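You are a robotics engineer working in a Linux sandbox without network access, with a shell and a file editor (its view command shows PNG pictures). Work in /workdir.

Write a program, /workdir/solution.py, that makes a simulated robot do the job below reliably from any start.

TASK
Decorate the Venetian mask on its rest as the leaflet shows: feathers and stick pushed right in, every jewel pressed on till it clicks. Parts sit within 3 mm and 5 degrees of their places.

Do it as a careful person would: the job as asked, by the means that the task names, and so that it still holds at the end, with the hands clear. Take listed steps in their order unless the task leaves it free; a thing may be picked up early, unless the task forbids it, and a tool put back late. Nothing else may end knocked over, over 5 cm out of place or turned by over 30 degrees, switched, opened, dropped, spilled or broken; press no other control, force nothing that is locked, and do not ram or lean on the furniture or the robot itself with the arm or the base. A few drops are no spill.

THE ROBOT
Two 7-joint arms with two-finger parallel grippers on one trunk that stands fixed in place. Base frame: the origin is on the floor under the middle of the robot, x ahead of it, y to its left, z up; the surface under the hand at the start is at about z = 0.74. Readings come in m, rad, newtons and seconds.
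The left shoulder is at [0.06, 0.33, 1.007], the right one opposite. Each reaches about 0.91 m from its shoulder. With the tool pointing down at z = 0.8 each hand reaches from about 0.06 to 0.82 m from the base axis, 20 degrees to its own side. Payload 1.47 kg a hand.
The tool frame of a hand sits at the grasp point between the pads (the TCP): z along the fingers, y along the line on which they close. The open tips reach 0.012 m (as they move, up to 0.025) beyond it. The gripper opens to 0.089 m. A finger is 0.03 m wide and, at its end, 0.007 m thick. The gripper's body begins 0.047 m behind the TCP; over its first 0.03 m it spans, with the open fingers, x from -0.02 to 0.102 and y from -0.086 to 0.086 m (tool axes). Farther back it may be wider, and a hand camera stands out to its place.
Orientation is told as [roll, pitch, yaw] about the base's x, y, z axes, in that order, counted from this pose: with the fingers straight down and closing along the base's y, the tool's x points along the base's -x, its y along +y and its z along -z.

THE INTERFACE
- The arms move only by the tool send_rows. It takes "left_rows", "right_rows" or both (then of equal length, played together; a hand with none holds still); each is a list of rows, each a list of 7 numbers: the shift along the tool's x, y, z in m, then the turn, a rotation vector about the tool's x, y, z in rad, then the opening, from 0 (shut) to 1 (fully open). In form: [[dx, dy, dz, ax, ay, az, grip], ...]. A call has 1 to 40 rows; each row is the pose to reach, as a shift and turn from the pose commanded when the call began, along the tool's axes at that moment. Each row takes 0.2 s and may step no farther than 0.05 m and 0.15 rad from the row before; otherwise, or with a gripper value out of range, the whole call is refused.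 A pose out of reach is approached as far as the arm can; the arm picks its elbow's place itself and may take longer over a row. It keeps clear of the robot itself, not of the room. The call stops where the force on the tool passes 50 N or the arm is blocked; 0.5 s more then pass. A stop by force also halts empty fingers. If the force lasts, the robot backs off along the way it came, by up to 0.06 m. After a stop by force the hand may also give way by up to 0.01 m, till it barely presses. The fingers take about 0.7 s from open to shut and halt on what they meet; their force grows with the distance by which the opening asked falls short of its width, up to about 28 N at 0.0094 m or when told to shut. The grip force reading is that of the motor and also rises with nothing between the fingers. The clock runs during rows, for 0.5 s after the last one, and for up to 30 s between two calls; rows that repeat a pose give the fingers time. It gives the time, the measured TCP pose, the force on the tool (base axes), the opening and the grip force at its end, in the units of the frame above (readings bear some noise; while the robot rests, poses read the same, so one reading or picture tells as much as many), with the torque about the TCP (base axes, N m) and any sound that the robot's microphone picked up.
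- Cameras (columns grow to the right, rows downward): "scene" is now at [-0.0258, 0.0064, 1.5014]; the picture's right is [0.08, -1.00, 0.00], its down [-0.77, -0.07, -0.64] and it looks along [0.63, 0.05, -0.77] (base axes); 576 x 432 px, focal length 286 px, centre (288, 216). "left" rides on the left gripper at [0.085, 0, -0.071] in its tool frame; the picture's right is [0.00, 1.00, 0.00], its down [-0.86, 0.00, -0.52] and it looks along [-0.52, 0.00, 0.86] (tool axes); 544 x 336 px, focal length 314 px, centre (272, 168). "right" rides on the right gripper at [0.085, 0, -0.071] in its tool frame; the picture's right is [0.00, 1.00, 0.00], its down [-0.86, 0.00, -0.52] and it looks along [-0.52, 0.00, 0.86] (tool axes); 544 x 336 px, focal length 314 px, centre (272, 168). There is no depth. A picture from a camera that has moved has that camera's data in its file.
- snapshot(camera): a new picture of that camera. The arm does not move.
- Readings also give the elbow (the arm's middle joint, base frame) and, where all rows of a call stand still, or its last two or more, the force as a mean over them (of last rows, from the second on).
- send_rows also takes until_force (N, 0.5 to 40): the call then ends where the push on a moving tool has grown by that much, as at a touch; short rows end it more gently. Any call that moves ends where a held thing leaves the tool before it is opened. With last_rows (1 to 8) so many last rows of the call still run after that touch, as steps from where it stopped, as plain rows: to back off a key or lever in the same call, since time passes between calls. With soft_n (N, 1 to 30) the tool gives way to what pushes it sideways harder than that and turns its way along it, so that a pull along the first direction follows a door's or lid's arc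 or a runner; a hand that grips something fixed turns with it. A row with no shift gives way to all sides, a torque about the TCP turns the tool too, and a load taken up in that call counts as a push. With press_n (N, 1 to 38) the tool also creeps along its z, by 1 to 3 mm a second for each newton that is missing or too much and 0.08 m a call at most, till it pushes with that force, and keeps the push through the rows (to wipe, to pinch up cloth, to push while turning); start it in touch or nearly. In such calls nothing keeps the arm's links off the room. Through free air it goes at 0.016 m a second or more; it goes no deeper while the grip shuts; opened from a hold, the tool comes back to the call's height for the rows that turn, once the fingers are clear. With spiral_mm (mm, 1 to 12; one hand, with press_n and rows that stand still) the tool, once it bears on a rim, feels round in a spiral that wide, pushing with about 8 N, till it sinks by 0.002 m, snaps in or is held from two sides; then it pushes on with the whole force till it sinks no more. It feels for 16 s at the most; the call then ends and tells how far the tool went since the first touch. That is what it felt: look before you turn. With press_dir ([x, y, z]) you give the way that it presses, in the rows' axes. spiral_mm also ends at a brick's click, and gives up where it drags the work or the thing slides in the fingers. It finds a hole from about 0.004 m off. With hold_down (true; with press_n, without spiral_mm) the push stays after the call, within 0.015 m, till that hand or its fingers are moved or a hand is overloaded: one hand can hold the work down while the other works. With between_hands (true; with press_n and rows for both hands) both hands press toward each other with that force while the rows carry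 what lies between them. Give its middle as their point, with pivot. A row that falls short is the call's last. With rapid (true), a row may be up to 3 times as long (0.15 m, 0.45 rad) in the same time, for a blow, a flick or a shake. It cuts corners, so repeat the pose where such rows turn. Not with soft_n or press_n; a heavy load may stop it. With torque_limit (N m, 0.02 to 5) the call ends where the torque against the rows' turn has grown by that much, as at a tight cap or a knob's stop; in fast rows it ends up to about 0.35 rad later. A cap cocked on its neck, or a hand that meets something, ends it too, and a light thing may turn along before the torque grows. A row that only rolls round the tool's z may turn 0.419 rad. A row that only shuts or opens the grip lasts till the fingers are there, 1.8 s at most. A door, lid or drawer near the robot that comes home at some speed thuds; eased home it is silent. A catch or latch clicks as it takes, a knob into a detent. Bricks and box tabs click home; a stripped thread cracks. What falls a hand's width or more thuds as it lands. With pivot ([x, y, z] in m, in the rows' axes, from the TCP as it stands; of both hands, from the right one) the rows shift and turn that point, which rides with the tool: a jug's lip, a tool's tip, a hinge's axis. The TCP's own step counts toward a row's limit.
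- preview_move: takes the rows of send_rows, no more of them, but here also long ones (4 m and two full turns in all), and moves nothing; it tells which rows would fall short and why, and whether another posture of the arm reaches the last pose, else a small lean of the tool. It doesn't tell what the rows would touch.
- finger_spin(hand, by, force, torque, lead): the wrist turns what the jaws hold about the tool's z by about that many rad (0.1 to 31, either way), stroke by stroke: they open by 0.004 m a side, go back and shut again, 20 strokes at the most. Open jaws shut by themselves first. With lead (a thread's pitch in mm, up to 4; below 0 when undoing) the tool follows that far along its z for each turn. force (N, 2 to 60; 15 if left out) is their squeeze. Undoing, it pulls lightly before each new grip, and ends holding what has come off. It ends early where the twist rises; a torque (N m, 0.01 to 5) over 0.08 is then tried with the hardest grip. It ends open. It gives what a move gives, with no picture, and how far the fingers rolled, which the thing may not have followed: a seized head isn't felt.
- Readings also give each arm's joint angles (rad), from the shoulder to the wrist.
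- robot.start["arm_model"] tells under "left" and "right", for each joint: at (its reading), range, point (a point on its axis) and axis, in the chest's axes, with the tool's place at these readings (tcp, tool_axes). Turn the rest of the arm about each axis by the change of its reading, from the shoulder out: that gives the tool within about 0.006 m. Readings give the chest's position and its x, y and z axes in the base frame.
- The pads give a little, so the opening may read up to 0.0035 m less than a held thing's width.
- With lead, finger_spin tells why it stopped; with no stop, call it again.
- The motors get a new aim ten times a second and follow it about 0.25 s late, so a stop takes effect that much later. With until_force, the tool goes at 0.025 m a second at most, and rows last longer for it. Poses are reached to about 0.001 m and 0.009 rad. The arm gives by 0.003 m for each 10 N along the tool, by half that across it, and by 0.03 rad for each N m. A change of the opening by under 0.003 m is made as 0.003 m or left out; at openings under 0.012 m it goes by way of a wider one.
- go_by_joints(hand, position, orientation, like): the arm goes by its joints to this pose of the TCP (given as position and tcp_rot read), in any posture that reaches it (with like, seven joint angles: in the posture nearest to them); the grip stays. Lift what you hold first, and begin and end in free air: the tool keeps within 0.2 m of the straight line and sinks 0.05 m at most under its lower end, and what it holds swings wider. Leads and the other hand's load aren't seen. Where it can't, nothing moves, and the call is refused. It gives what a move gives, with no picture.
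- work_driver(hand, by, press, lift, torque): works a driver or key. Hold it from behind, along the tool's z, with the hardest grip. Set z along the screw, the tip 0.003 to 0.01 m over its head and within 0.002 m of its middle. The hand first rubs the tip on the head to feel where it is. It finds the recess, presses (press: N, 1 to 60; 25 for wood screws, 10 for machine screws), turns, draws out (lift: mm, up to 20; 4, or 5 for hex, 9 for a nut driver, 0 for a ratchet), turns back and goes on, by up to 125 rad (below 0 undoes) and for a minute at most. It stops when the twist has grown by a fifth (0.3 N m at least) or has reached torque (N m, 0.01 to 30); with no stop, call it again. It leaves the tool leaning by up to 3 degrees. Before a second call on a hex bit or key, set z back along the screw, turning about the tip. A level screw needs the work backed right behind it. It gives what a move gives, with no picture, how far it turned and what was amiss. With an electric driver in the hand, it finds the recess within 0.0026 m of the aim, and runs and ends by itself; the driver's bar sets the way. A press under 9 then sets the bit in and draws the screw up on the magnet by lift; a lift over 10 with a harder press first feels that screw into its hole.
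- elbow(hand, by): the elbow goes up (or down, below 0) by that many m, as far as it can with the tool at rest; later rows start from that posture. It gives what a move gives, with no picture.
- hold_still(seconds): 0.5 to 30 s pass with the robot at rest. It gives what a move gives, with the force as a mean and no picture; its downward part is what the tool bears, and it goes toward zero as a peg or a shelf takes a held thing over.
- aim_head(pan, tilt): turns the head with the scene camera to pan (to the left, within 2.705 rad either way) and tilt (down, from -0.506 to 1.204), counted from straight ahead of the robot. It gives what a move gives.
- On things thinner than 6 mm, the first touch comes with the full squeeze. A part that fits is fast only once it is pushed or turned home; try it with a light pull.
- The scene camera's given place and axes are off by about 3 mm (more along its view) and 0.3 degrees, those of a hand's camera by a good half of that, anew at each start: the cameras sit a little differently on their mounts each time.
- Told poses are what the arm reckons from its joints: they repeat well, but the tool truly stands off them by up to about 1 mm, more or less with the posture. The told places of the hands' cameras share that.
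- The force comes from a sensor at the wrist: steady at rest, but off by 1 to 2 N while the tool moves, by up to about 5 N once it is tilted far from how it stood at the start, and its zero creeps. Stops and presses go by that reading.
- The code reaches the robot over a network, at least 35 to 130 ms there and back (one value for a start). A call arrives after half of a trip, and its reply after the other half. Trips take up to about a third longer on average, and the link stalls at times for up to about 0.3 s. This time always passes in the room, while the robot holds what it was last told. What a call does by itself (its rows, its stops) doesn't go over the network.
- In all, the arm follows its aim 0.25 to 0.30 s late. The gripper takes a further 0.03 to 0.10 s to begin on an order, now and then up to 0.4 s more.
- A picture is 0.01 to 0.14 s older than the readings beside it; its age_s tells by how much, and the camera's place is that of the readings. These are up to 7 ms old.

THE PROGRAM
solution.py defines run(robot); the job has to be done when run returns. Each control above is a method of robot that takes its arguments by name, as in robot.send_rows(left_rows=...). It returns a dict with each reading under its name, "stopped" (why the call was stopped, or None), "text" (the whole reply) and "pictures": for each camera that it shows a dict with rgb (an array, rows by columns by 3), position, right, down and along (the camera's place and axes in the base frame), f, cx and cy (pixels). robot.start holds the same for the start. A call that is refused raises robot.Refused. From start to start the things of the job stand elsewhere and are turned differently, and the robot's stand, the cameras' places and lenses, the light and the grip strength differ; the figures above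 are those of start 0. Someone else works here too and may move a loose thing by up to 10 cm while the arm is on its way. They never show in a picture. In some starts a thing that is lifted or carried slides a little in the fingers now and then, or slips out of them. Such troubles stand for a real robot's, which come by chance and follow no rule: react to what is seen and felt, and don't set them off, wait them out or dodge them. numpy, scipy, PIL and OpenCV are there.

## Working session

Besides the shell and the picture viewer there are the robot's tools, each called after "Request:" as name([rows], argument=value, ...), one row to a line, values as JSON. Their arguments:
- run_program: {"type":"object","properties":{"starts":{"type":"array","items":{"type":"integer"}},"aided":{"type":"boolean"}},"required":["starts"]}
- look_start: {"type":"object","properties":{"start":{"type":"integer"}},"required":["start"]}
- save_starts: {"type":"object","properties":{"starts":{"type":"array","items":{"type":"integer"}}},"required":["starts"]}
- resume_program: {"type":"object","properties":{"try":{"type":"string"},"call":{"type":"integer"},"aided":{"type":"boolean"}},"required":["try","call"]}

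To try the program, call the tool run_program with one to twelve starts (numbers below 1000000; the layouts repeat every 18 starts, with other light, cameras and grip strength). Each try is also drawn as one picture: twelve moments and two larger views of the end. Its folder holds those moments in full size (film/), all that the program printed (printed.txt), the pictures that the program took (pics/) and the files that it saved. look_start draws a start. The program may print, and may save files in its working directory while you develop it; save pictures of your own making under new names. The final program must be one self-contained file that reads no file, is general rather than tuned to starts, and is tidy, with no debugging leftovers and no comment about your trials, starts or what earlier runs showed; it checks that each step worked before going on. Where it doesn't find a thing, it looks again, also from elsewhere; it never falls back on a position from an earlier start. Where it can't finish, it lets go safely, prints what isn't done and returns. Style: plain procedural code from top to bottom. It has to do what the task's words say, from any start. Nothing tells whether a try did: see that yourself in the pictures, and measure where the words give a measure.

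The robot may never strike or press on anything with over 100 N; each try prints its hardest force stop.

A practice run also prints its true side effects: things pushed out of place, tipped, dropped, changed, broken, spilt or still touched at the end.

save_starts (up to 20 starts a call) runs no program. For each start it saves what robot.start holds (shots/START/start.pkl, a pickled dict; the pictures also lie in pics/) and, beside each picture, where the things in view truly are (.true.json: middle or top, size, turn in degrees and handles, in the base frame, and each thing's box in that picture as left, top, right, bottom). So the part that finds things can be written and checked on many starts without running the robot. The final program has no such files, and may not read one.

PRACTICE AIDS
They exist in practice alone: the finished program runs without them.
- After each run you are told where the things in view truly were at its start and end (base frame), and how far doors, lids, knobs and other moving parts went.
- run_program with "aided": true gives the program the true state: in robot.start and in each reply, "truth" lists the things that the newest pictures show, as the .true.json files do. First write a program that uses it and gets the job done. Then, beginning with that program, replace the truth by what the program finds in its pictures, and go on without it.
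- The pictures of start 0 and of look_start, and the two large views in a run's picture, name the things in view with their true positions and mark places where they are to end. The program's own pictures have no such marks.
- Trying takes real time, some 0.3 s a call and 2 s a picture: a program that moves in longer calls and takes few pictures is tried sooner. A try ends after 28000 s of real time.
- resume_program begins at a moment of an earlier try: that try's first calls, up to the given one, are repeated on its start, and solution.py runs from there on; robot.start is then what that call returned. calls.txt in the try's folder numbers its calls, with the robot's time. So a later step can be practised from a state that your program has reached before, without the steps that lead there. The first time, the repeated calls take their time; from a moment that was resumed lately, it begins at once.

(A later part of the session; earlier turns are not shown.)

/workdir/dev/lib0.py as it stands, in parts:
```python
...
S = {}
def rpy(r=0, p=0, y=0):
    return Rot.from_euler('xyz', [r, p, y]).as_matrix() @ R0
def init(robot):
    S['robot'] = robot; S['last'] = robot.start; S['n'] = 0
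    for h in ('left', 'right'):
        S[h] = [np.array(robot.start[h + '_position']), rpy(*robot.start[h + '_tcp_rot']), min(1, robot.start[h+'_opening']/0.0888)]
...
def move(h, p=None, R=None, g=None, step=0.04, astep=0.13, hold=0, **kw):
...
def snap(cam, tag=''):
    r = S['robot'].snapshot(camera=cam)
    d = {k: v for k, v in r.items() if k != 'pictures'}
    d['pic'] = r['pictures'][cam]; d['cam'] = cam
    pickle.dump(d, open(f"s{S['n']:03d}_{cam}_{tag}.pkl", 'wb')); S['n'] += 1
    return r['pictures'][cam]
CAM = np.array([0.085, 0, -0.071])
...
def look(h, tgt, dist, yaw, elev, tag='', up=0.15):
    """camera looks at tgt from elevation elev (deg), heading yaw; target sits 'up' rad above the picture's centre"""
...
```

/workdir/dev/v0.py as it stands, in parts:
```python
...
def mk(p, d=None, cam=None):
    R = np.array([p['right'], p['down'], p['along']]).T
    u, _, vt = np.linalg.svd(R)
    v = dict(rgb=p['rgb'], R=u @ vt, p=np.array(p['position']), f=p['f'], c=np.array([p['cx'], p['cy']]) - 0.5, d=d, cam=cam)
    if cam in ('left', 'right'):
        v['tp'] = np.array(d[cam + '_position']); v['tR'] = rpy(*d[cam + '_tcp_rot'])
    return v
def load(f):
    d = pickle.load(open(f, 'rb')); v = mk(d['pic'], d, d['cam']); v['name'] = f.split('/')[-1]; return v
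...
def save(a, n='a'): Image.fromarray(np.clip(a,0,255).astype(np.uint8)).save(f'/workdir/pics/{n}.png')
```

View /workdir/pics/a.png

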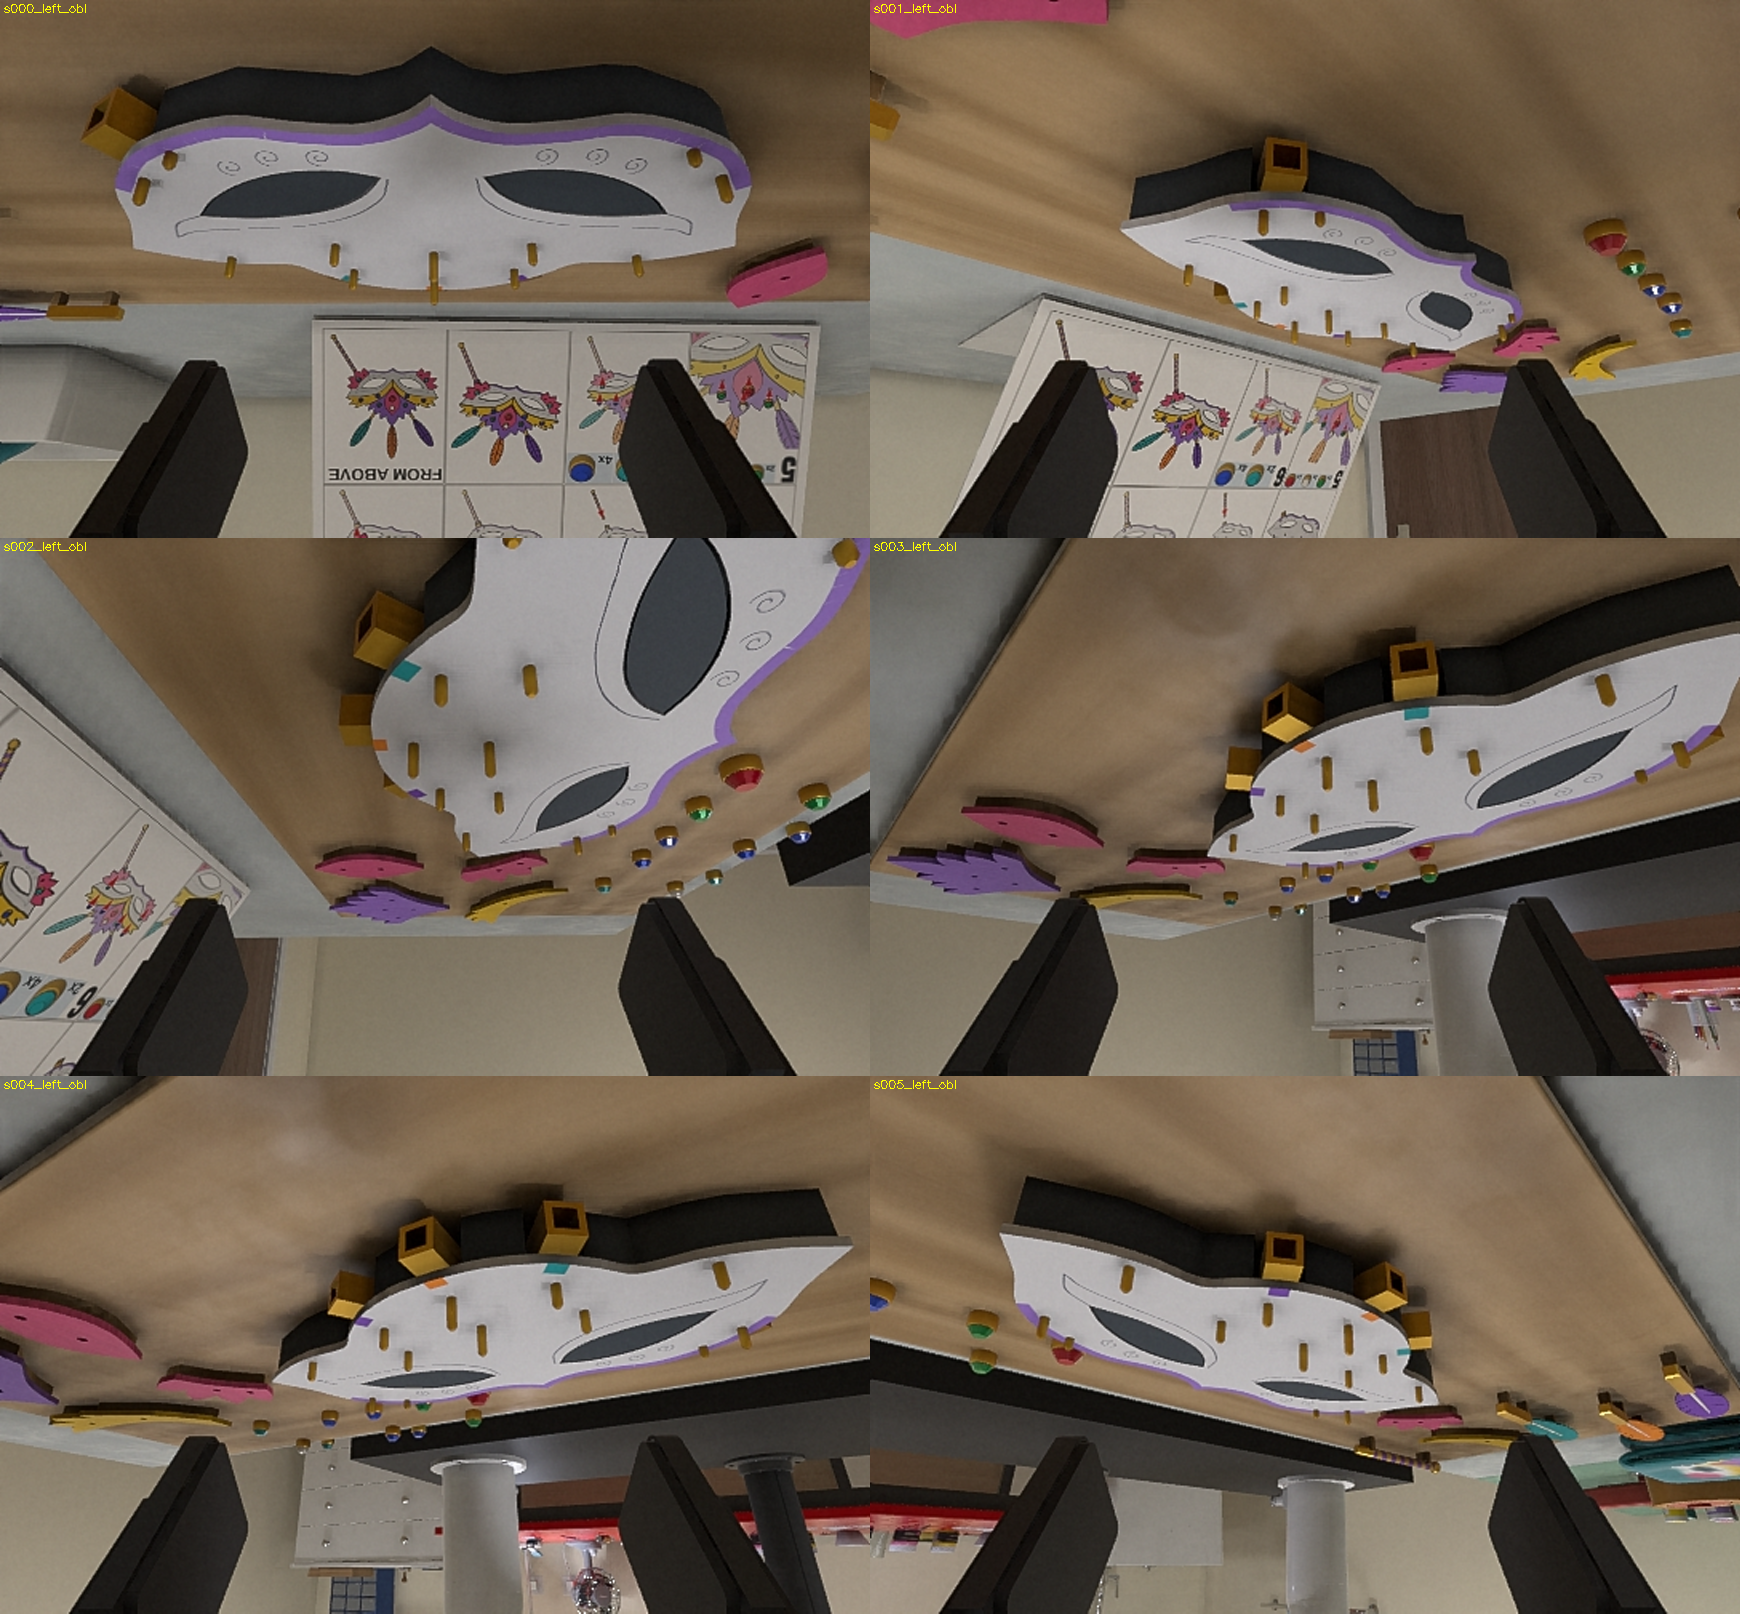

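```bash
cd /workdir/dev; rm -f ../pics/a.png; sed -i "s/    if cam in ('left', 'right'):/    if d is not None and str(cam) + '_position' in d:/" v0.py; cat > a1.py <<'EOF'
from v0 import *
np.set_printoptions(precision=4,suppress=True,linewidth=160)
v=load(sorted(glob.glob('../runs/004*/*.pkl'))[0]); print(v['d'].keys(), {k:x for k,x in v['d']['pic'].items() if k!='rgb'})
ims=[];A=[]
for s in range(18):
    d=pickle.load(open(f'../shots/{s}/start.pkl','rb'))
    for c in ('left','right'):
        v=mk(d['pictures'][c],d,c)
        A.append([*v['tR'].T@(v['p']-v['tp']), *(v['tR'].T@v['R']).T.ravel()])
        if s<6: print(s,c, v['tR'].T@(v['p']-v['tp']), Rot.from_matrix(v['tR'].T@v['R']).as_euler('xyz'), v['f'],v['c'],v['rgb'].shape,d[c+'_opening'])
        if c=='left': ims.append(v['rgb'][186:])
print(np.mean(A,0),np.std(A,0))
save(np.vstack([np.hstack(ims[i*3:i*3+3]) for i in range(4)]))
EOF
python3 a1.py
```

```text
dict_keys(['stopped', 'text', 'taken', 'truth', 'pic', 'cam']) {'position': array([0.2973, 0.1315, 0.8783]), 'right': array([ 0.0028,  1.    , -0.0024]), 'down': array([0.4118, 0.001 , 0.9112]), 'along': array([ 0.9112, -0.0036, -0.4119]), 'f': 313.6, 'cx': 272.0, 'cy': 168.0, 'age_s': 0.122}
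0 left [ 0.0855  0.001  -0.071 ] [-0.5433  0.0008  1.5703] 313.6 [271.5 167.5] (336, 544, 3) 0.0888
0 right [ 0.0854  0.0017 -0.0714] [-0.5431  0.0005  1.5697] 313.6 [271.5 167.5] (336, 544, 3) 0.0888
1 left [ 0.0843  0.0006 -0.071 ] [-0.543  -0.0011  1.5732] 313.6 [271.5 167.5] (336, 544, 3) 0.0888
1 right [ 0.0839  0.0015 -0.0713] [-0.5434  0.      1.5735] 313.6 [271.5 167.5] (336, 544, 3) 0.0888
2 left [ 0.0842 -0.0003 -0.0709] [-0.5446  0.0002  1.5712] 313.6 [271.5 167.5] (336, 544, 3) 0.0887
2 right [ 0.0834 -0.0006 -0.0715] [-0.5455  0.0011  1.5707] 313.6 [271.5 167.5] (336, 544, 3) 0.0887
3 left [ 0.0843  0.0002 -0.0707] [-0.5431 -0.0005  1.5716] 313.6 [271.5 167.5] (336, 544, 3) 0.089
3 right [ 0.0835  0.0007 -0.0715] [-0.5424 -0.0004  1.571 ] 313.6 [271.5 167.5] (336, 544, 3) 0.089
4 left [ 0.0845  0.0001 -0.0708] [-0.5428  0.0016  1.5707] 313.6 [271.5 167.5] (336, 544, 3) 0.0888
4 right [ 0.0832  0.0006 -0.0712] [-0.5438  0.0001  1.5713] 313.6 [271.5 167.5] (336, 544, 3) 0.0888
5 left [ 0.0857  0.0002 -0.0705] [-0.544   0.0002  1.5712] 313.6 [271.5 167.5] (336, 544, 3) 0.0888
5 right [ 0.0867 -0.0003 -0.0712] [-0.5428 -0.0002  1.5698] 313.6 [271.5 167.5] (336, 544, 3) 0.0888
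[ 0.085   0.0005 -0.0711  0.0001  1.      0.0001 -0.8559  0.0001 -0.5171 -0.5171 -0.      0.8559] [0.0009 0.0009 0.0003 0.001  0.     0.0011 0.0004 0.001  0.0006 0.0006 0.0011 0.0004]
```

View /workdir/pics/a.png

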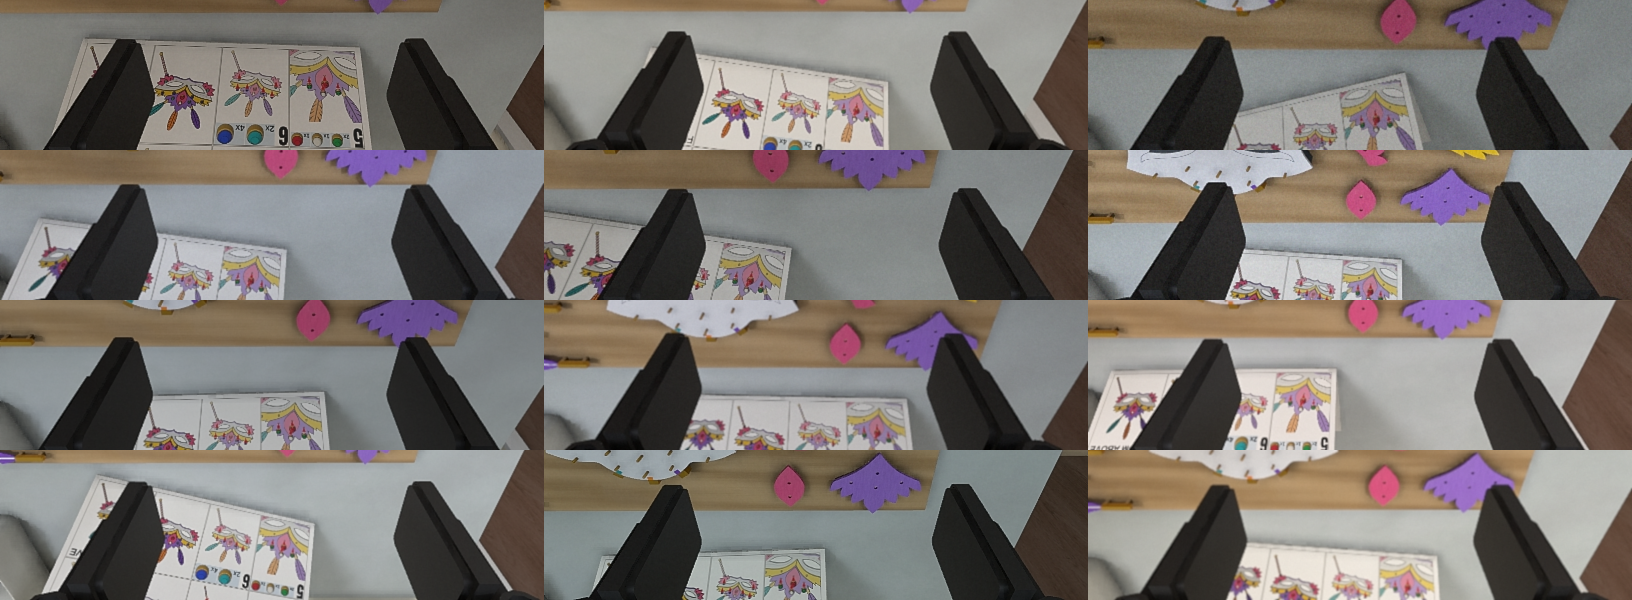

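```bash
cd /workdir/dev; python3 - <<'EOF'
s=open('lib0.py').read()
s=s.replace("d = {k: v for k, v in r.items() if k != 'pictures'}","d = {k: v for k, v in {**S['last'], **r}.items() if k != 'pictures'}; d['cmd'] = S.get(cam)")
open('lib0.py','w').write(s)
EOF
cat > t3.py <<'EOF'
def run(robot):
    init(robot)
    cr = [t for t in robot.start['truth'] if t['name'] == 'lilac crown'][0]['centre']
    M = np.array([cr[0] - 0.086, cr[1] - 0.33, 0.777])
    move('right', [0.35, -0.45, 1.0], rpy(0,0,-1))
    for h, sg in (('left', 1), ('right', -1)):
        for yaw in (0, 60, 120, 180, 240):
            look(h, M, 0.21, sg * yaw, 67.5, 'cal')
        look(h, M, 0.19, sg * 180, 88, 'cal')
        look(h, M, 0.19, sg * 180, 45, 'cal')
        look(h, M, 0.21, sg * 90, 45, 'cal')
        look(h, M, 0.19, 0, 88, 'cal')
        p = M + [0.06, 0, 0.05]
        for d in ([0,0,0],[.0005,0,0],[.001,0,0],[.001,.0005,0],[.001,.001,0],[0,0,0],[0,0,-.001]):
            move(h, p + d, rpy(), hold=1); snap(h, 'tiny')
        look(h, M + [0.03, 0, 0], 0.12, 0, 80, 'cal')
        move(h, p, rpy())
        move(h, M + [0.115, 0, 0.04], rpy(0, 0, 0))
        for g in (1.0, 0.5, 0.16, 0):
            move(h, M + [0.115, 0, 0.01], g=g, hold=4)
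            snap(h, 'open')
            r = move(h, M + [0.115, 0, -0.025], step=0.001, until_force=3)
            print(g, r[h+'_position'], r[h+'_contact_force'], r[h+'_opening'])
            if g == 1: print(r['text'])
            snap(h, 'touch')
            r = move(h, S[h][0] + [0,0,0.01])
            print(' after', r[h+'_position'], r[h+'_contact_force'])
        move(h, M + [0.06, 0, 0.1], g=1)
        if h == 'left':
            for o in ([.086,.33], [.089,.198], [-.033,.335], [-.011,.205]):
                for yaw in (0, 90, 180): look(h, M + [*o, -0.014], 0.15, yaw, 85, 'part')
                move(h, R=rpy(0,0,1.5))
        else:
            for o in ([-.049,-.335], [-.051,-.205], [.075,-.335], [-.144,-.311]):
                for yaw in (0, -90, -180): look(h, M + [*o, -0.014], 0.15, yaw, 85, 'part')
                move(h, R=rpy(0,0,-1.5))
        move(h, [0.35, sg*0.5, 1.0], rpy(0,0,sg))
    snap('scene')
EOF
cat lib0.py t3.py > ../solution.py
```

```text
(no output)
```

Request:
run_program(starts=[8,7], aided=true)

```text
start 8: the program ran to its end; ended at 266 s after 174 calls; force stops 0; side effects: none; picture: runs/005_start8/film.png
truly, at the start (base frame, m): lilac crown middle [0.613, 0.36, 0.761], turned -90.0 degrees; pink petal middle [0.616, 0.228, 0.761], turned -90.0 degrees; left yellow brow middle [0.494, 0.365, 0.761], turned -90.0 degrees; left pink frill middle [0.516, 0.235, 0.761], turned -90.0 degrees; right yellow brow middle [0.478, -0.305, 0.761], turned -90.0 degrees; right pink frill middle [0.476, -0.175, 0.761], turned -90.0 degrees; purple feather middle [0.656, -0.248, 0.765], turned -180.0 degrees; orange feather middle [0.602, -0.305, 0.765], turned -180.0 degrees; teal feather middle [0.548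, -0.248, 0.765], turned -180.0 degrees; gold stick middle [0.383, -0.281, 0.765], turned -180.0 degrees; red jewel middle [0.413, 0.092, 0.758], turned -90.0 degrees; white pearl stud middle [0.382, 0.038, 0.758], turned -109.0 degrees; green jewel middle [0.413, 0.137, 0.757], turned -90.0 degrees; green jewel middle [0.372, 0.114, 0.757], turned -102.0 degrees; blue jewel middle [0.413, 0.182, 0.757], turned -90.0 degrees; blue jewel middle [0.368, 0.182, 0.757], turned -90.0 degrees
truly, at the end (base frame, m): lilac crown middle [0.613, 0.36, 0.761], turned -90.0 degrees; pink petal middle [0.616, 0.228, 0.761], turned -90.0 degrees; left yellow brow middle [0.494, 0.365, 0.761], turned -90.0 degrees; left pink frill middle [0.516, 0.235, 0.761], turned -90.0 degrees; right yellow brow middle [0.478, -0.305, 0.761], turned -90.0 degrees; right pink frill middle [0.476, -0.175, 0.761], turned -90.0 degrees; purple feather middle [0.656, -0.248, 0.765], turned -180.0 degrees; orange feather middle [0.602, -0.305, 0.765], turned -180.0 degrees; teal feather middle [0.548, -0.248, 0.765], turned -180.0 degrees; gold stick middle [0.383, -0.281, 0.765], turned -180.0 degrees; red jewel middle [0.413, 0.092, 0.758], turned -90.0 degrees; blue jewel middle [0.413, 0.182, 0.757], turned -90.0 degrees; blue jewel middle [0.46, 0.272, 0.757], turned -35.0 degrees; teal jewel middle [0.399, 0.373, 0.757], turned -132.0 degrees; red tape gun middle [0.537, -0.736, 0.769], turned 10.0 degrees; folded teal t-shirt middle [0.663, -0.504, 0.771], turned -89.0 degrees
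 the tool changed by as much as was asked; the commanded pose now lies on the row's line, as far along as the tool got
 after [0.6403, 0.0311, 0.7728] [-0.7, 0.2, 0.4]
stopped stopped in row 15 (right hand): the force on the tool changed by as much as was asked; the commanded pose now lies on the row's line, as far along as the tool got
0.5 [0.6423, 0.0299, 0.7747] [-0.7, 0.2, 1.5] 0.0445
 after [0.6417, 0.0299, 0.7848] [-0.5, 0.4, 0.5]
stopped stopped in row 14 (right hand): the force on the tool changed by as much as was asked; the commanded pose now lies on the row's line, as far along as the tool got
0.16 [0.6418, 0.0299, 0.776] [-0.6, 0.0, 1.0] 0.0143
 after [0.6417, 0.03, 0.7859] [-0.4, 0.6, 0.5]
stopped stopped in row 16 (right hand): the force on the tool changed by as much as was asked; the commanded pose now lies on the row's line, as far along as the tool got
0 [0.6419, 0.0306, 0.7752] [-0.8, 0.1, 1.2] 0.0
 after [0.6414, 0.0303, 0.7845] [-1.1, 0.6, 0.2]
part 0 85 tcp [ 0.525 -0.305  0.819] err [-0.0007 -0.0003  0.0003] 0.003 [-0.176, 0.417, 0.244, 1.918, -0.084, 1.126, -3.028]
part -90 85 tcp [ 0.478 -0.352  0.819] err [-0.0003 -0.0008  0.0003] 0.006 [-0.272, 0.12, 0.101, 2.372, 0.433, 0.749, -2.072]
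part -180 85 tcp [ 0.431 -0.305  0.819] err [-0.0004 -0.0006  0.0004] 0.006 [-0.374, -0.183, 0.52, 2.843, 0.276, 0.155, -0.113]
part 0 85 tcp [ 0.523 -0.175  0.819] err [-0.0002 -0.0001  0.0001] 0.004 [-0.079, 0.499, 0.415, 1.833, -0.11, 1.141, -2.758]
part -90 85 tcp [ 0.476 -0.222  0.819] err [-0.0003 -0.0002 -0.0002] 0.004 [-0.164, 0.112, 0.319, 2.414, 0.461, 0.627, -1.792]
part -180 85 tcp [ 0.429 -0.175  0.819] err [-0.0006 -0.0004  0.0007] 0.008 [-0.297, -0.094, 0.707, 2.723, -0.318, 0.215, 0.716]
part 0 85 tcp [ 0.649 -0.305  0.819] err [-0.0005 -0.0008  0.0003] 0.004 [-0.272, 0.883, 0.497, 1.222, -0.346, 1.429, -2.918]
part -90 85 tcp [ 0.602 -0.352  0.819] err [-0.0005 -0.0006  0.0005] 0.003 [-0.48, 0.483, 0.375, 1.895, 0.175, 0.841, -1.829]
part -180 85 tcp [ 0.555 -0.305  0.819] err [-0.0008 -0.0006  0.0001] 0.004 [0.105, 0.185, -0.054, 2.416, -0.033, 0.236, 0.089]
part 0 85 tcp [ 0.43  -0.281  0.819] err [-0.0002 -0.0001  0.0003] 0.001 [-0.346, 0.161, 0.464, 2.299, -0.04, 1.004, -2.991]
part -90 85 tcp [ 0.383 -0.328  0.819] err [-0.0008 -0.0004  0.0005] 0.003 [-0.449, -0.182, 0.316, 2.707, 0.557, 0.73, -2.15]
part -180 85 tcp [ 0.336 -0.281  0.819] err [-0.001  -0.0009 -0.0001] 0.005 [-0.058, -0.583, 0.49, 3.131, 0.522, 0.284, -0.082]

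start 7: the program ran to its end; ended at 266 s after 174 calls; force stops 0; side effects: none; picture: runs/005_start7/film.png
truly, at the start (base frame, m): lilac crown middle [0.663, 0.36, 0.761], turned -90.0 degrees; pink petal middle [0.666, 0.228, 0.761], turned -90.0 degrees; left yellow brow middle [0.544, 0.365, 0.761], turned -90.0 degrees; left pink frill middle [0.566, 0.235, 0.761], turned -90.0 degrees; right yellow brow middle [0.528, -0.305, 0.761], turned -90.0 degrees; right pink frill middle [0.526, -0.175, 0.761], turned -90.0 degrees; purple feather middle [0.706, -0.248, 0.765], turned 180.0 degrees; orange feather middle [0.652, -0.305, 0.765], turned 180.0 degrees; teal feather middle [0.598, -0.248, 0.765], turned 180.0 degrees; gold stick middle [0.433, -0.281, 0.765], turned -180.0 degrees; red jewel middle [0.446, 0.054, 0.758], turned -111.0 degrees; white pearl stud middle [0.375, -0.017, 0.747], turned 1.0 degrees; green jewel middle [0.463, 0.137, 0.757], turned -90.0 degrees; green jewel middle [0.39, 0.149, 0.757], turned 50.0 degrees; blue jewel middle [0.463, 0.182, 0.757], turned -90.0 degrees; blue jewel middle [0.375, 0.186, 0.746], turned 21.0 degrees
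truly, at the end (base frame, m): lilac crown middle [0.663, 0.36, 0.761], turned -90.0 degrees; pink petal middle [0.666, 0.228, 0.761], turned -90.0 degrees; left yellow brow middle [0.544, 0.365, 0.761], turned -90.0 degrees; left pink frill middle [0.566, 0.235, 0.761], turned -90.0 degrees; right yellow brow middle [0.528, -0.305, 0.761], turned -90.0 degrees; right pink frill middle [0.526, -0.175, 0.761], turned -90.0 degrees; purple feather middle [0.706, -0.248, 0.765], turned -180.0 degrees; orange feather middle [0.652, -0.305, 0.765], turned 180.0 degrees; teal feather middle [0.598, -0.248, 0.765], turned 180.0 degrees; gold stick middle [0.433, -0.281, 0.765], turned 180.0 degrees; blue jewel middle [0.463, 0.182, 0.757], turned -90.0 degrees; blue jewel middle [0.463, 0.227, 0.757], turned -90.0 degrees; teal jewel middle [0.463, 0.272, 0.757], turned -90.0 degrees; red tape gun middle [0.587, -0.736, 0.769], turned 10.0 degrees; folded teal t-shirt middle [0.713, -0.505, 0.771], turned -89.0 degrees; folded teal t-shirt middle [0.723, -0.501, 0.75], turned -91.0 degrees
n the tool changed by as much as was asked; the commanded pose now lies on the row's line, as far along as the tool got
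 after [0.6881, 0.0296, 0.7734] [0.0, 0.2, -0.1]
stopped stopped in row 16 (right hand): the force on the tool changed by as much as was asked; the commanded pose now lies on the row's line, as far along as the tool got
0.5 [0.6906, 0.0301, 0.7748] [-0.7, -0.1, 1.1] 0.0448
 after [0.6913, 0.0304, 0.7849] [-0.4, 0.7, 0.0]
stopped stopped in row 15 (right hand): the force on the tool changed by as much as was asked; the commanded pose now lies on the row's line, as far along as the tool got
0.16 [0.691, 0.0295, 0.7767] [-0.7, 0.2, 0.9] 0.014
 after [0.6916, 0.0291, 0.7845] [-0.4, 0.7, -0.1]
stopped stopped in row 15 (right hand): the force on the tool changed by as much as was asked; the commanded pose now lies on the row's line, as far along as the tool got
0 [0.6919, 0.0293, 0.7758] [-0.7, 0.3, 0.9] 0.0
 after [0.6917, 0.0295, 0.7857] [-0.3, 0.5, -0.1]
part 0 85 tcp [ 0.575 -0.305  0.819] err [ 0.0007  0.     -0.0002] 0.006 [-0.061, 0.562, 0.124, 1.679, -0.052, 1.21, -3.065]
part -90 85 tcp [ 0.528 -0.352  0.819] err [-0.0002  0.0002 -0.0004] 0.004 [-0.133, 0.257, -0.021, 2.185, 0.435, 0.796, -2.044]
part -180 85 tcp [ 0.481 -0.305  0.819] err [ 0.     -0.0002 -0.0008] 0.004 [0.084, -0.007, -0.031, 2.676, -0.091, 0.168, 0.134]
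part 0 85 tcp [ 0.573 -0.175  0.819] err [ 0.0006  0.0001 -0.0004] 0.004 [0.08, 0.628, 0.227, 1.587, -0.051, 1.234, -2.829]
part -90 85 tcp [ 0.526 -0.222  0.819] err [-0.0002 -0.0004 -0.    ] 0.003 [0.026, 0.241, 0.108, 2.229, 0.447, 0.681, -1.792]
part -180 85 tcp [ 0.479 -0.175  0.819] err [ 0.0001  0.0004 -0.0001] 0.004 [0.52, 0.066, -0.173, 2.557, -0.393, 0.246, 0.719]
part 0 85 tcp [ 0.699 -0.305  0.819] err [ 0.0002 -0.0002 -0.0002] 0.005 [-0.007, 1.154, 0.124, 0.646, -0.094, 1.649, -3.072]
part -90 85 tcp [ 0.652 -0.352  0.819] err [-0.0003  0.     -0.0006] 0.002 [-0.187, 0.607, 0.065, 1.648, 0.328, 0.955, -1.902]
part -180 85 tcp [ 0.605 -0.305  0.819] err [0.0004 0.0004 0.0002] 0.004 [0.449, 0.344, -0.382, 2.21, 0.314, 0.319, -0.18]
part 0 85 tcp [ 0.48  -0.281  0.819] err [ 0.0006  0.0002 -0.0003] 0.003 [-0.063, 0.29, 0.171, 2.101, -0.017, 1.058, -3.021]
part -90 85 tcp [ 0.433 -0.328  0.819] err [ 0.0004 -0.0001 -0.0002] 0.002 [-0.162, -0.014, 0.042, 2.541, 0.478, 0.712, -2.07]
part -180 85 tcp [ 0.386 -0.281  0.819] err [-0.0001  0.0006 -0.0011] 0.005 [-0.309, -0.349, 0.654, 2.96, 0.581, 0.199, -0.209]
```

```bash
cd /workdir; grep -v -e '^cal' -e '^part' runs/005*/printed.txt | head -60
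```

```text
runs/005_start7/printed.txt:stopped stopped in row 28 (left hand): the force on the tool changed by as much as was asked; the commanded pose now lies on the row's line, as far along as the tool got
runs/005_start7/printed.txt:1.0 [0.6918, 0.0298, 0.7633] [0.3, -0.3, 0.8] 0.0887
runs/005_start7/printed.txt:t: 50.9
runs/005_start7/printed.txt:left_position: [0.6918, 0.0298, 0.7633]
runs/005_start7/printed.txt:left_tcp_rot: [-0.002, 0.002, 0.0]
runs/005_start7/printed.txt:left_contact_force: [0.3, -0.3, 0.8]
runs/005_start7/printed.txt:left_moment: [0.06, 0.04, 0.01]
runs/005_start7/printed.txt:left_opening: 0.0887
runs/005_start7/printed.txt:left_grasp_force: 0.1
runs/005_start7/printed.txt:left_joint angles: [0.49, 1.087, -0.093, 0.958, 0.093, 1.101, -2.737]
runs/005_start7/printed.txt:left_elbow: [0.3129, 0.201, 1.097]
runs/005_start7/printed.txt:right_position: [0.3505, -0.4493, 1.0003]
runs/005_start7/printed.txt:right_tcp_rot: [-0.001, -0.001, -0.997]
runs/005_start7/printed.txt:right_contact_force: [-0.5, 0.1, 0.3]
runs/005_start7/printed.txt:right_moment: [-0.01, -0.07, 0.0]
runs/005_start7/printed.txt:right_opening: 0.0887
runs/005_start7/printed.txt:right_grasp_force: 0.0
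runs/005_start7/printed.txt:right_joint angles: [0.288, -0.668, -0.539, 2.442, -0.337, 1.312, -2.208]
runs/005_start7/printed.txt:right_elbow: [-0.0721, -0.3971, 1.265]
runs/005_start7/printed.txt:left joints allow a turn about the tool's z of: [0.349, -6.109]
runs/005_start7/printed.txt:chest position: [-0.0001, -0.0001, 1.0068]
runs/005_start7/printed.txt:chest axes: [[1.0, 0.0, 0.0], [0.0, 1.0, 0.0], [0.0, 0.0, 1.0]]
runs/005_start7/printed.txt:head pan, tilt: [-0.024, 0.948]
runs/005_start7/printed.txt:stopped in row 28 (left hand): the force on the tool changed by as much as was asked; the commanded pose now lies on the row's line, as far along as the tool got
runs/005_start7/printed.txt: after [0.6912, 0.0302, 0.7729] [0.3, 0.4, 0.0]
runs/005_start7/printed.txt:stopped stopped in row 15 (left hand): the force on the tool changed by as much as was asked; the commanded pose now lies on the row's line, as far along as the tool got
runs/005_start7/printed.txt:0.5 [0.6917, 0.03, 0.7747] [0.4, -0.2, 0.7] 0.0448
runs/005_start7/printed.txt: after [0.6915, 0.0302, 0.7847] [0.4, 0.1, -0.1]
runs/005_start7/printed.txt:stopped stopped in row 15 (left hand): the force on the tool changed by as much as was asked; the commanded pose now lies on the row's line, as far along as the tool got
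runs/005_start7/printed.txt:0.16 [0.6921, 0.0301, 0.7762] [0.0, 0.1, 1.0] 0.0148
runs/005_start7/printed.txt: after [0.6918, 0.0302, 0.7857] [0.0, 0.3, -0.6]
runs/005_start7/printed.txt:stopped stopped in row 16 (left hand): the force on the tool changed by as much as was asked; the commanded pose now lies on the row's line, as far along as the tool got
runs/005_start7/printed.txt:0 [0.6923, 0.0301, 0.7752] [0.0, 0.3, 0.9] 0.0
runs/005_start7/printed.txt: after [0.6917, 0.0302, 0.7851] [-0.1, 0.5, -0.2]
runs/005_start7/printed.txt:stopped stopped in row 28 (right hand): the force on the tool changed by as much as was asked; the commanded pose now lies on the row's line, as far along as the tool got
runs/005_start7/printed.txt:1.0 [0.6878, 0.0292, 0.7637] [-0.8, 0.4, 1.0] 0.0887
runs/005_start7/printed.txt:t: 181.9
runs/005_start7/printed.txt:left_position: [0.3493, 0.4994, 1.0008]
runs/005_start7/printed.txt:left_tcp_rot: [-0.003, -0.001, 1.003]
runs/005_start7/printed.txt:left_contact_force: [0.3, 0.1, 0.0]
runs/005_start7/printed.txt:left_moment: [-0.02, 0.04, 0.01]
runs/005_start7/printed.txt:left_opening: 0.0887
runs/005_start7/printed.txt:left_grasp_force: 0.1
runs/005_start7/printed.txt:left_joint angles: [-0.374, -0.489, -0.134, 2.402, -0.065, 1.223, -2.608]
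runs/005_start7/printed.txt:left_elbow: [-0.028, 0.3032, 1.29]
runs/005_start7/printed.txt:right_position: [0.6878, 0.0292, 0.7637]
runs/005_start7/printed.txt:right_tcp_rot: [0.002, -0.003, 0.0]
runs/005_start7/printed.txt:right_contact_force: [-0.8, 0.4, 1.0]
runs/005_start7/printed.txt:right_moment: [-0.17, -0.03, -0.03]
runs/005_start7/printed.txt:right_opening: 0.0887
runs/005_start7/printed.txt:right_grasp_force: 0.1
runs/005_start7/printed.txt:right_joint angles: [0.421, 1.314, 0.342, 0.564, -0.344, 1.29, -2.532]
runs/005_start7/printed.txt:right_elbow: [0.323, -0.193, 1.0329]
runs/005_start7/printed.txt:right joints allow a turn about the tool's z of: [5.76, -0.524]
runs/005_start7/printed.txt:chest position: [-0.0001, -0.0001, 1.0068]
runs/005_start7/printed.txt:chest axes: [[1.0, 0.0, 0.0], [0.0, 1.0, 0.0], [0.0, 0.0, 1.0]]
runs/005_start7/printed.txt:head pan, tilt: [-0.024, 0.948]
runs/005_start7/printed.txt:stopped in row 28 (right hand): the force on the tool changed by as much as was asked; the commanded pose now lies on the row's line, as far along as the tool got
runs/005_start7/printed.txt: after [0.6881, 0.0296, 0.7734] [0.0, 0.2, -0.1]
runs/005_start7/printed.txt:stopped stopped in row 16 (right hand): the force on the tool changed by as much as was asked; the commanded pose now lies on the row's line, as far along as the tool got
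```

```bash
cd /workdir/dev; cat > a2.py <<'EOF'
from v0 import *
np.set_printoptions(precision=2,suppress=True,linewidth=160)
a=0.5434
RC=np.array([[0,1,0],[-np.cos(a),0,-np.sin(a)],[-np.sin(a),0,np.cos(a)]]).T; CAM=np.array([0.085,0,-0.071])
for run in ('005_start8','005_start7'):
  for h in ('left','right'):
    A=[]
    for f in sorted(glob.glob(f'../runs/{run}/*{h}*.pkl')):
        v=load(f); Rt=v['R']@RC.T; pt=v['p']-Rt@CAM
        A.append([*1e3*v['tR'].T@(pt-v['tp']), *1e3*Rot.from_matrix(v['tR'].T@Rt).as_rotvec(), *1e3*(pt-v['tp'])])
        if ('tiny' in f or 'touch' in f) and run=='005_start8': print(v['name'], 1e3*(pt-v['d']['cmd'][0]), 1e3*(v['tp']-v['d']['cmd'][0]), 1e3*Rot.from_matrix(Rt@v['d']['cmd'][1].T).as_rotvec(), 1e3*pt)
    print(run,h,np.mean(A,0),np.std(A,0))
EOF
python3 a2.py
```

```text
s009_left_tiny.pkl [-0.61 -0.68  0.05] [ 0.2 -0.7 -0. ] [-0.84  2.98  0.89] [586.39  29.32 827.05]
s010_left_tiny.pkl [-1.01 -0.68  0.05] [-0.2 -0.7  0.1] [-0.99  2.98  1.07] [586.49  29.32 827.05]
s011_left_tiny.pkl [-0.61 -0.56  0.25] [ 0.3 -0.4  0.1] [-0.73  2.93  1.08] [587.39  29.44 827.25]
s012_left_tiny.pkl [-0.69 -0.06  0.18] [0.3 0.1 0.4] [-0.83  2.62  1.22] [587.31  30.44 827.18]
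s013_left_tiny.pkl [-0.69 -0.56  0.18] [ 0.3 -0.5  0.3] [-0.83  2.62  1.17] [587.31  30.44 827.18]
s014_left_tiny.pkl [-1.1  -0.59 -0.13] [ 0.  -0.5  0.4] [-0.91  2.76  0.93] [585.9   29.41 826.87]
s015_left_tiny.pkl [-1.   -0.45 -0.13] [ 0.  -0.5 -0. ] [-0.91  2.76  1.31] [586.    29.55 825.87]
s018_left_touch.pkl [-0.93 -0.   -0.13] [0. 0. 0.] [-0.54  0.37 -0.41] [640.97  30.1  763.07]
s020_left_touch.pkl [-1.09  0.2   0.09] [0. 0. 0.] [-0.41 -0.68 -0.5 ] [641.31  29.3  774.49]
s022_left_touch.pkl [-0.6   0.03 -0.22] [0. 0. 0.] [-0.25 -0.55 -0.31] [641.1   30.73 775.88]
s024_left_touch.pkl [-0.88 -0.1  -0.  ] [0. 0. 0.] [-0.57 -0.82 -0.37] [641.32  30.1  775.1 ]
005_start8 left [ 0.44  0.07  0.13  0.35  0.02  0.56 -0.92 -0.05 -0.1 ] [0.71 0.41 0.24 0.65 0.69 0.5  0.18 0.14 0.19]
s046_right_tiny.pkl [-3.47  1.01  0.7 ] [-1.6  1.1  0.4] [-3.28  2.4  -0.61] [583.53  31.01 827.7 ]
s047_right_tiny.pkl [-3.98  0.93  0.69] [-2.1  1.2  0.4] [-3.14  2.53 -0.51] [583.52  30.93 827.69]
s048_right_tiny.pkl [-3.36  0.74  0.5 ] [-1.7  1.   0.3] [-3.08  2.31 -0.53] [584.64  30.74 827.5 ]
s049_right_tiny.pkl [-3.36  0.24  0.61] [-1.7  0.5  0.4] [-3.03  2.26 -0.5 ] [584.64  30.74 827.61]
s050_right_tiny.pkl [-3.58  0.94  0.39] [-1.8  1.2  0.3] [-3.3   2.49 -0.33] [584.42  31.94 827.39]
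s051_right_tiny.pkl [-3.45  0.81  0.52] [-1.7  1.   0.4] [-3.47  2.12 -0.45] [583.55  30.81 827.52]
s052_right_tiny.pkl [-3.48  0.91  0.59] [-1.9  1.   0.2] [-3.38  2.53 -0.61] [583.52  30.91 826.59]
s055_right_touch.pkl [-1.69 -0.2   0.2 ] [0. 0. 0.] [-1.02  1.23 -0.44] [638.41  30.9  763.4 ]
s057_right_touch.pkl [-1.8  -0.12 -0.02] [0. 0. 0.] [ 0.57 -0.63 -1.21] [640.5   29.78 774.68]
s059_right_touch.pkl [-1.8   0.18  0.38] [0. 0. 0.] [-1.11 -0.55 -1.38] [640.    30.08 776.38]
s061_right_touch.pkl [-1.99 -0.24  0.19] [0. 0. 0.] [-0.81 -0.69 -1.89] [639.91  30.36 775.39]
005_start8 right [ 0.82 -0.38 -0.22  0.22  0.01  0.74 -1.73 -0.12  0.27] [1.3  0.71 0.39 0.69 0.77 0.62 0.2  0.2  0.18]
005_start7 left [-0.11 -0.25  0.11  0.04  0.35 -0.29  0.67 -0.45 -0.11] [0.61 0.48 0.25 0.91 1.03 0.72 0.16 0.17 0.2 ]
005_start7 right [-0.07  0.53 -0.4   0.31 -0.33 -0.37  1.47 -0.63  0.31] [1.16 0.91 0.38 1.1  1.21 0.57 0.19 0.19 0.21]
```

```bash
cd /workdir/dev; cat >> lib0.py <<'EOF'
_log = None
def print(*a):
    global _log
    if _log is None: _log = open('log.txt', 'w')
    _log.write(' '.join(str(x) for x in a) + '\n'); _log.flush()
EOF
cat > t4.py <<'EOF'
def run(robot):
    init(robot)
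    h='left'
    move(h, [0.5, 0.2, 0.9], rpy(0,0,0.6), hold=2)
    def seq(name, dp, dr, n):
        out=[]
        for k in range(n):
            r = move(h, S[h][0] + dp, Rot.from_rotvec(dr).as_matrix() @ S[h][1], hold=1)
            out.append([*np.array(r[h+'_position'])*1e3, *np.array(r[h+'_tcp_rot'])*1e3])
        print(name)
        for row in np.array(out).T: print('  ', ' '.join('%.1f' % x for x in row))
    seq('still', [0,0,0], [0,0,0], 5)
    seq('x+', [0.0002,0,0], [0,0,0], 16)
    seq('x-', [-0.0002,0,0], [0,0,0], 16)
    seq('xy', [0.00013,0.0003,0], [0,0,0], 16)
    seq('x1.3', [0.0013,0,0], [0,0,0], 10)
    seq('z3 x.2', [0.0002,0,0.003], [0,0,0], 12)
    seq('yaw', [0,0,0], [0,0,0.002], 14)
    seq('pitch', [0,0,0], [0,0.002,0], 14)
    seq('pitch11', [0,0,0], [0,0.011,0], 8)
    seq('yaw+z', [0,0,0.003], [0,0,0.002], 12)
    print(robot.preview_move(left_rows=[[-0.3,0,0,0,0,0,1],[-0.6,0,0,0,0,0,1]]))
    print(robot.preview_move(left_rows=[[0,0,0,0,0,2,1]]))
    print(robot.preview_move(left_rows=[[0,0,0,0,0,-1,1]]))
    r=move(h,[0.9,0.2,1.1]); print(r['stopped'], r['text'][-400:])
    r=move(h,S[h][0]+[-0.2,0,0]); print(S[h][0], r['left_position'])
EOF
cat lib0.py t4.py > ../solution.py
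```

```text
(no output)
```

Request:
run_program(starts=[8])

```text
start 8: the program ran to its end; ended at 140 s after 129 calls; force stops 0; side effects: none; picture: runs/006_start8/film.png
truly, at the start (base frame, m): lilac crown middle [0.613, 0.36, 0.761], turned -90.0 degrees; pink petal middle [0.616, 0.228, 0.761], turned -90.0 degrees; left yellow brow middle [0.494, 0.365, 0.761], turned -90.0 degrees; left pink frill middle [0.516, 0.235, 0.761], turned -90.0 degrees; right yellow brow middle [0.478, -0.305, 0.761], turned -90.0 degrees; right pink frill middle [0.476, -0.175, 0.761], turned -90.0 degrees; purple feather middle [0.656, -0.248, 0.765], turned -180.0 degrees; orange feather middle [0.602, -0.305, 0.765], turned -180.0 degrees; teal feather middle [0.548, -0.248, 0.765], turned -180.0 degrees; gold stick middle [0.383, -0.281, 0.765], turned -180.0 degrees; red jewel middle [0.413, 0.092, 0.758], turned -90.0 degrees; white pearl stud middle [0.382, 0.038, 0.758], turned -109.0 degrees; green jewel middle [0.413, 0.137, 0.757], turned -90.0 degrees; green jewel middle [0.372, 0.114, 0.757], turned -102.0 degrees; blue jewel middle [0.413, 0.182, 0.757], turned -90.0 degrees; blue jewel middle [0.368, 0.182, 0.757], turned -90.0 degrees
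truly, at the end (base frame, m): lilac crown middle [0.613, 0.36, 0.761], turned -90.0 degrees; pink petal middle [0.616, 0.228, 0.761], turned -90.0 degrees; left yellow brow middle [0.494, 0.365, 0.761], turned -90.0 degrees; left pink frill middle [0.516, 0.235, 0.761], turned -90.0 degrees; right yellow brow middle [0.478, -0.305, 0.761], turned -90.0 degrees; right pink frill middle [0.476, -0.175, 0.761], turned -90.0 degrees; purple feather middle [0.656, -0.248, 0.765], turned -180.0 degrees; orange feather middle [0.602, -0.305, 0.765], turned -180.0 degrees; teal feather middle [0.548, -0.248, 0.765], turned -180.0 degrees; gold stick middle [0.383, -0.281, 0.765], turned -180.0 degrees; red jewel middle [0.413, 0.092, 0.758], turned -90.0 degrees; white pearl stud middle [0.382, 0.038, 0.758], turned -109.0 degrees; green jewel middle [0.413, 0.137, 0.757], turned -90.0 degrees; green jewel middle [0.372, 0.114, 0.757], turned -102.0 degrees; blue jewel middle [0.413, 0.182, 0.757], turned -90.0 degrees; blue jewel middle [0.368, 0.182, 0.757], turned -90.0 degrees
```

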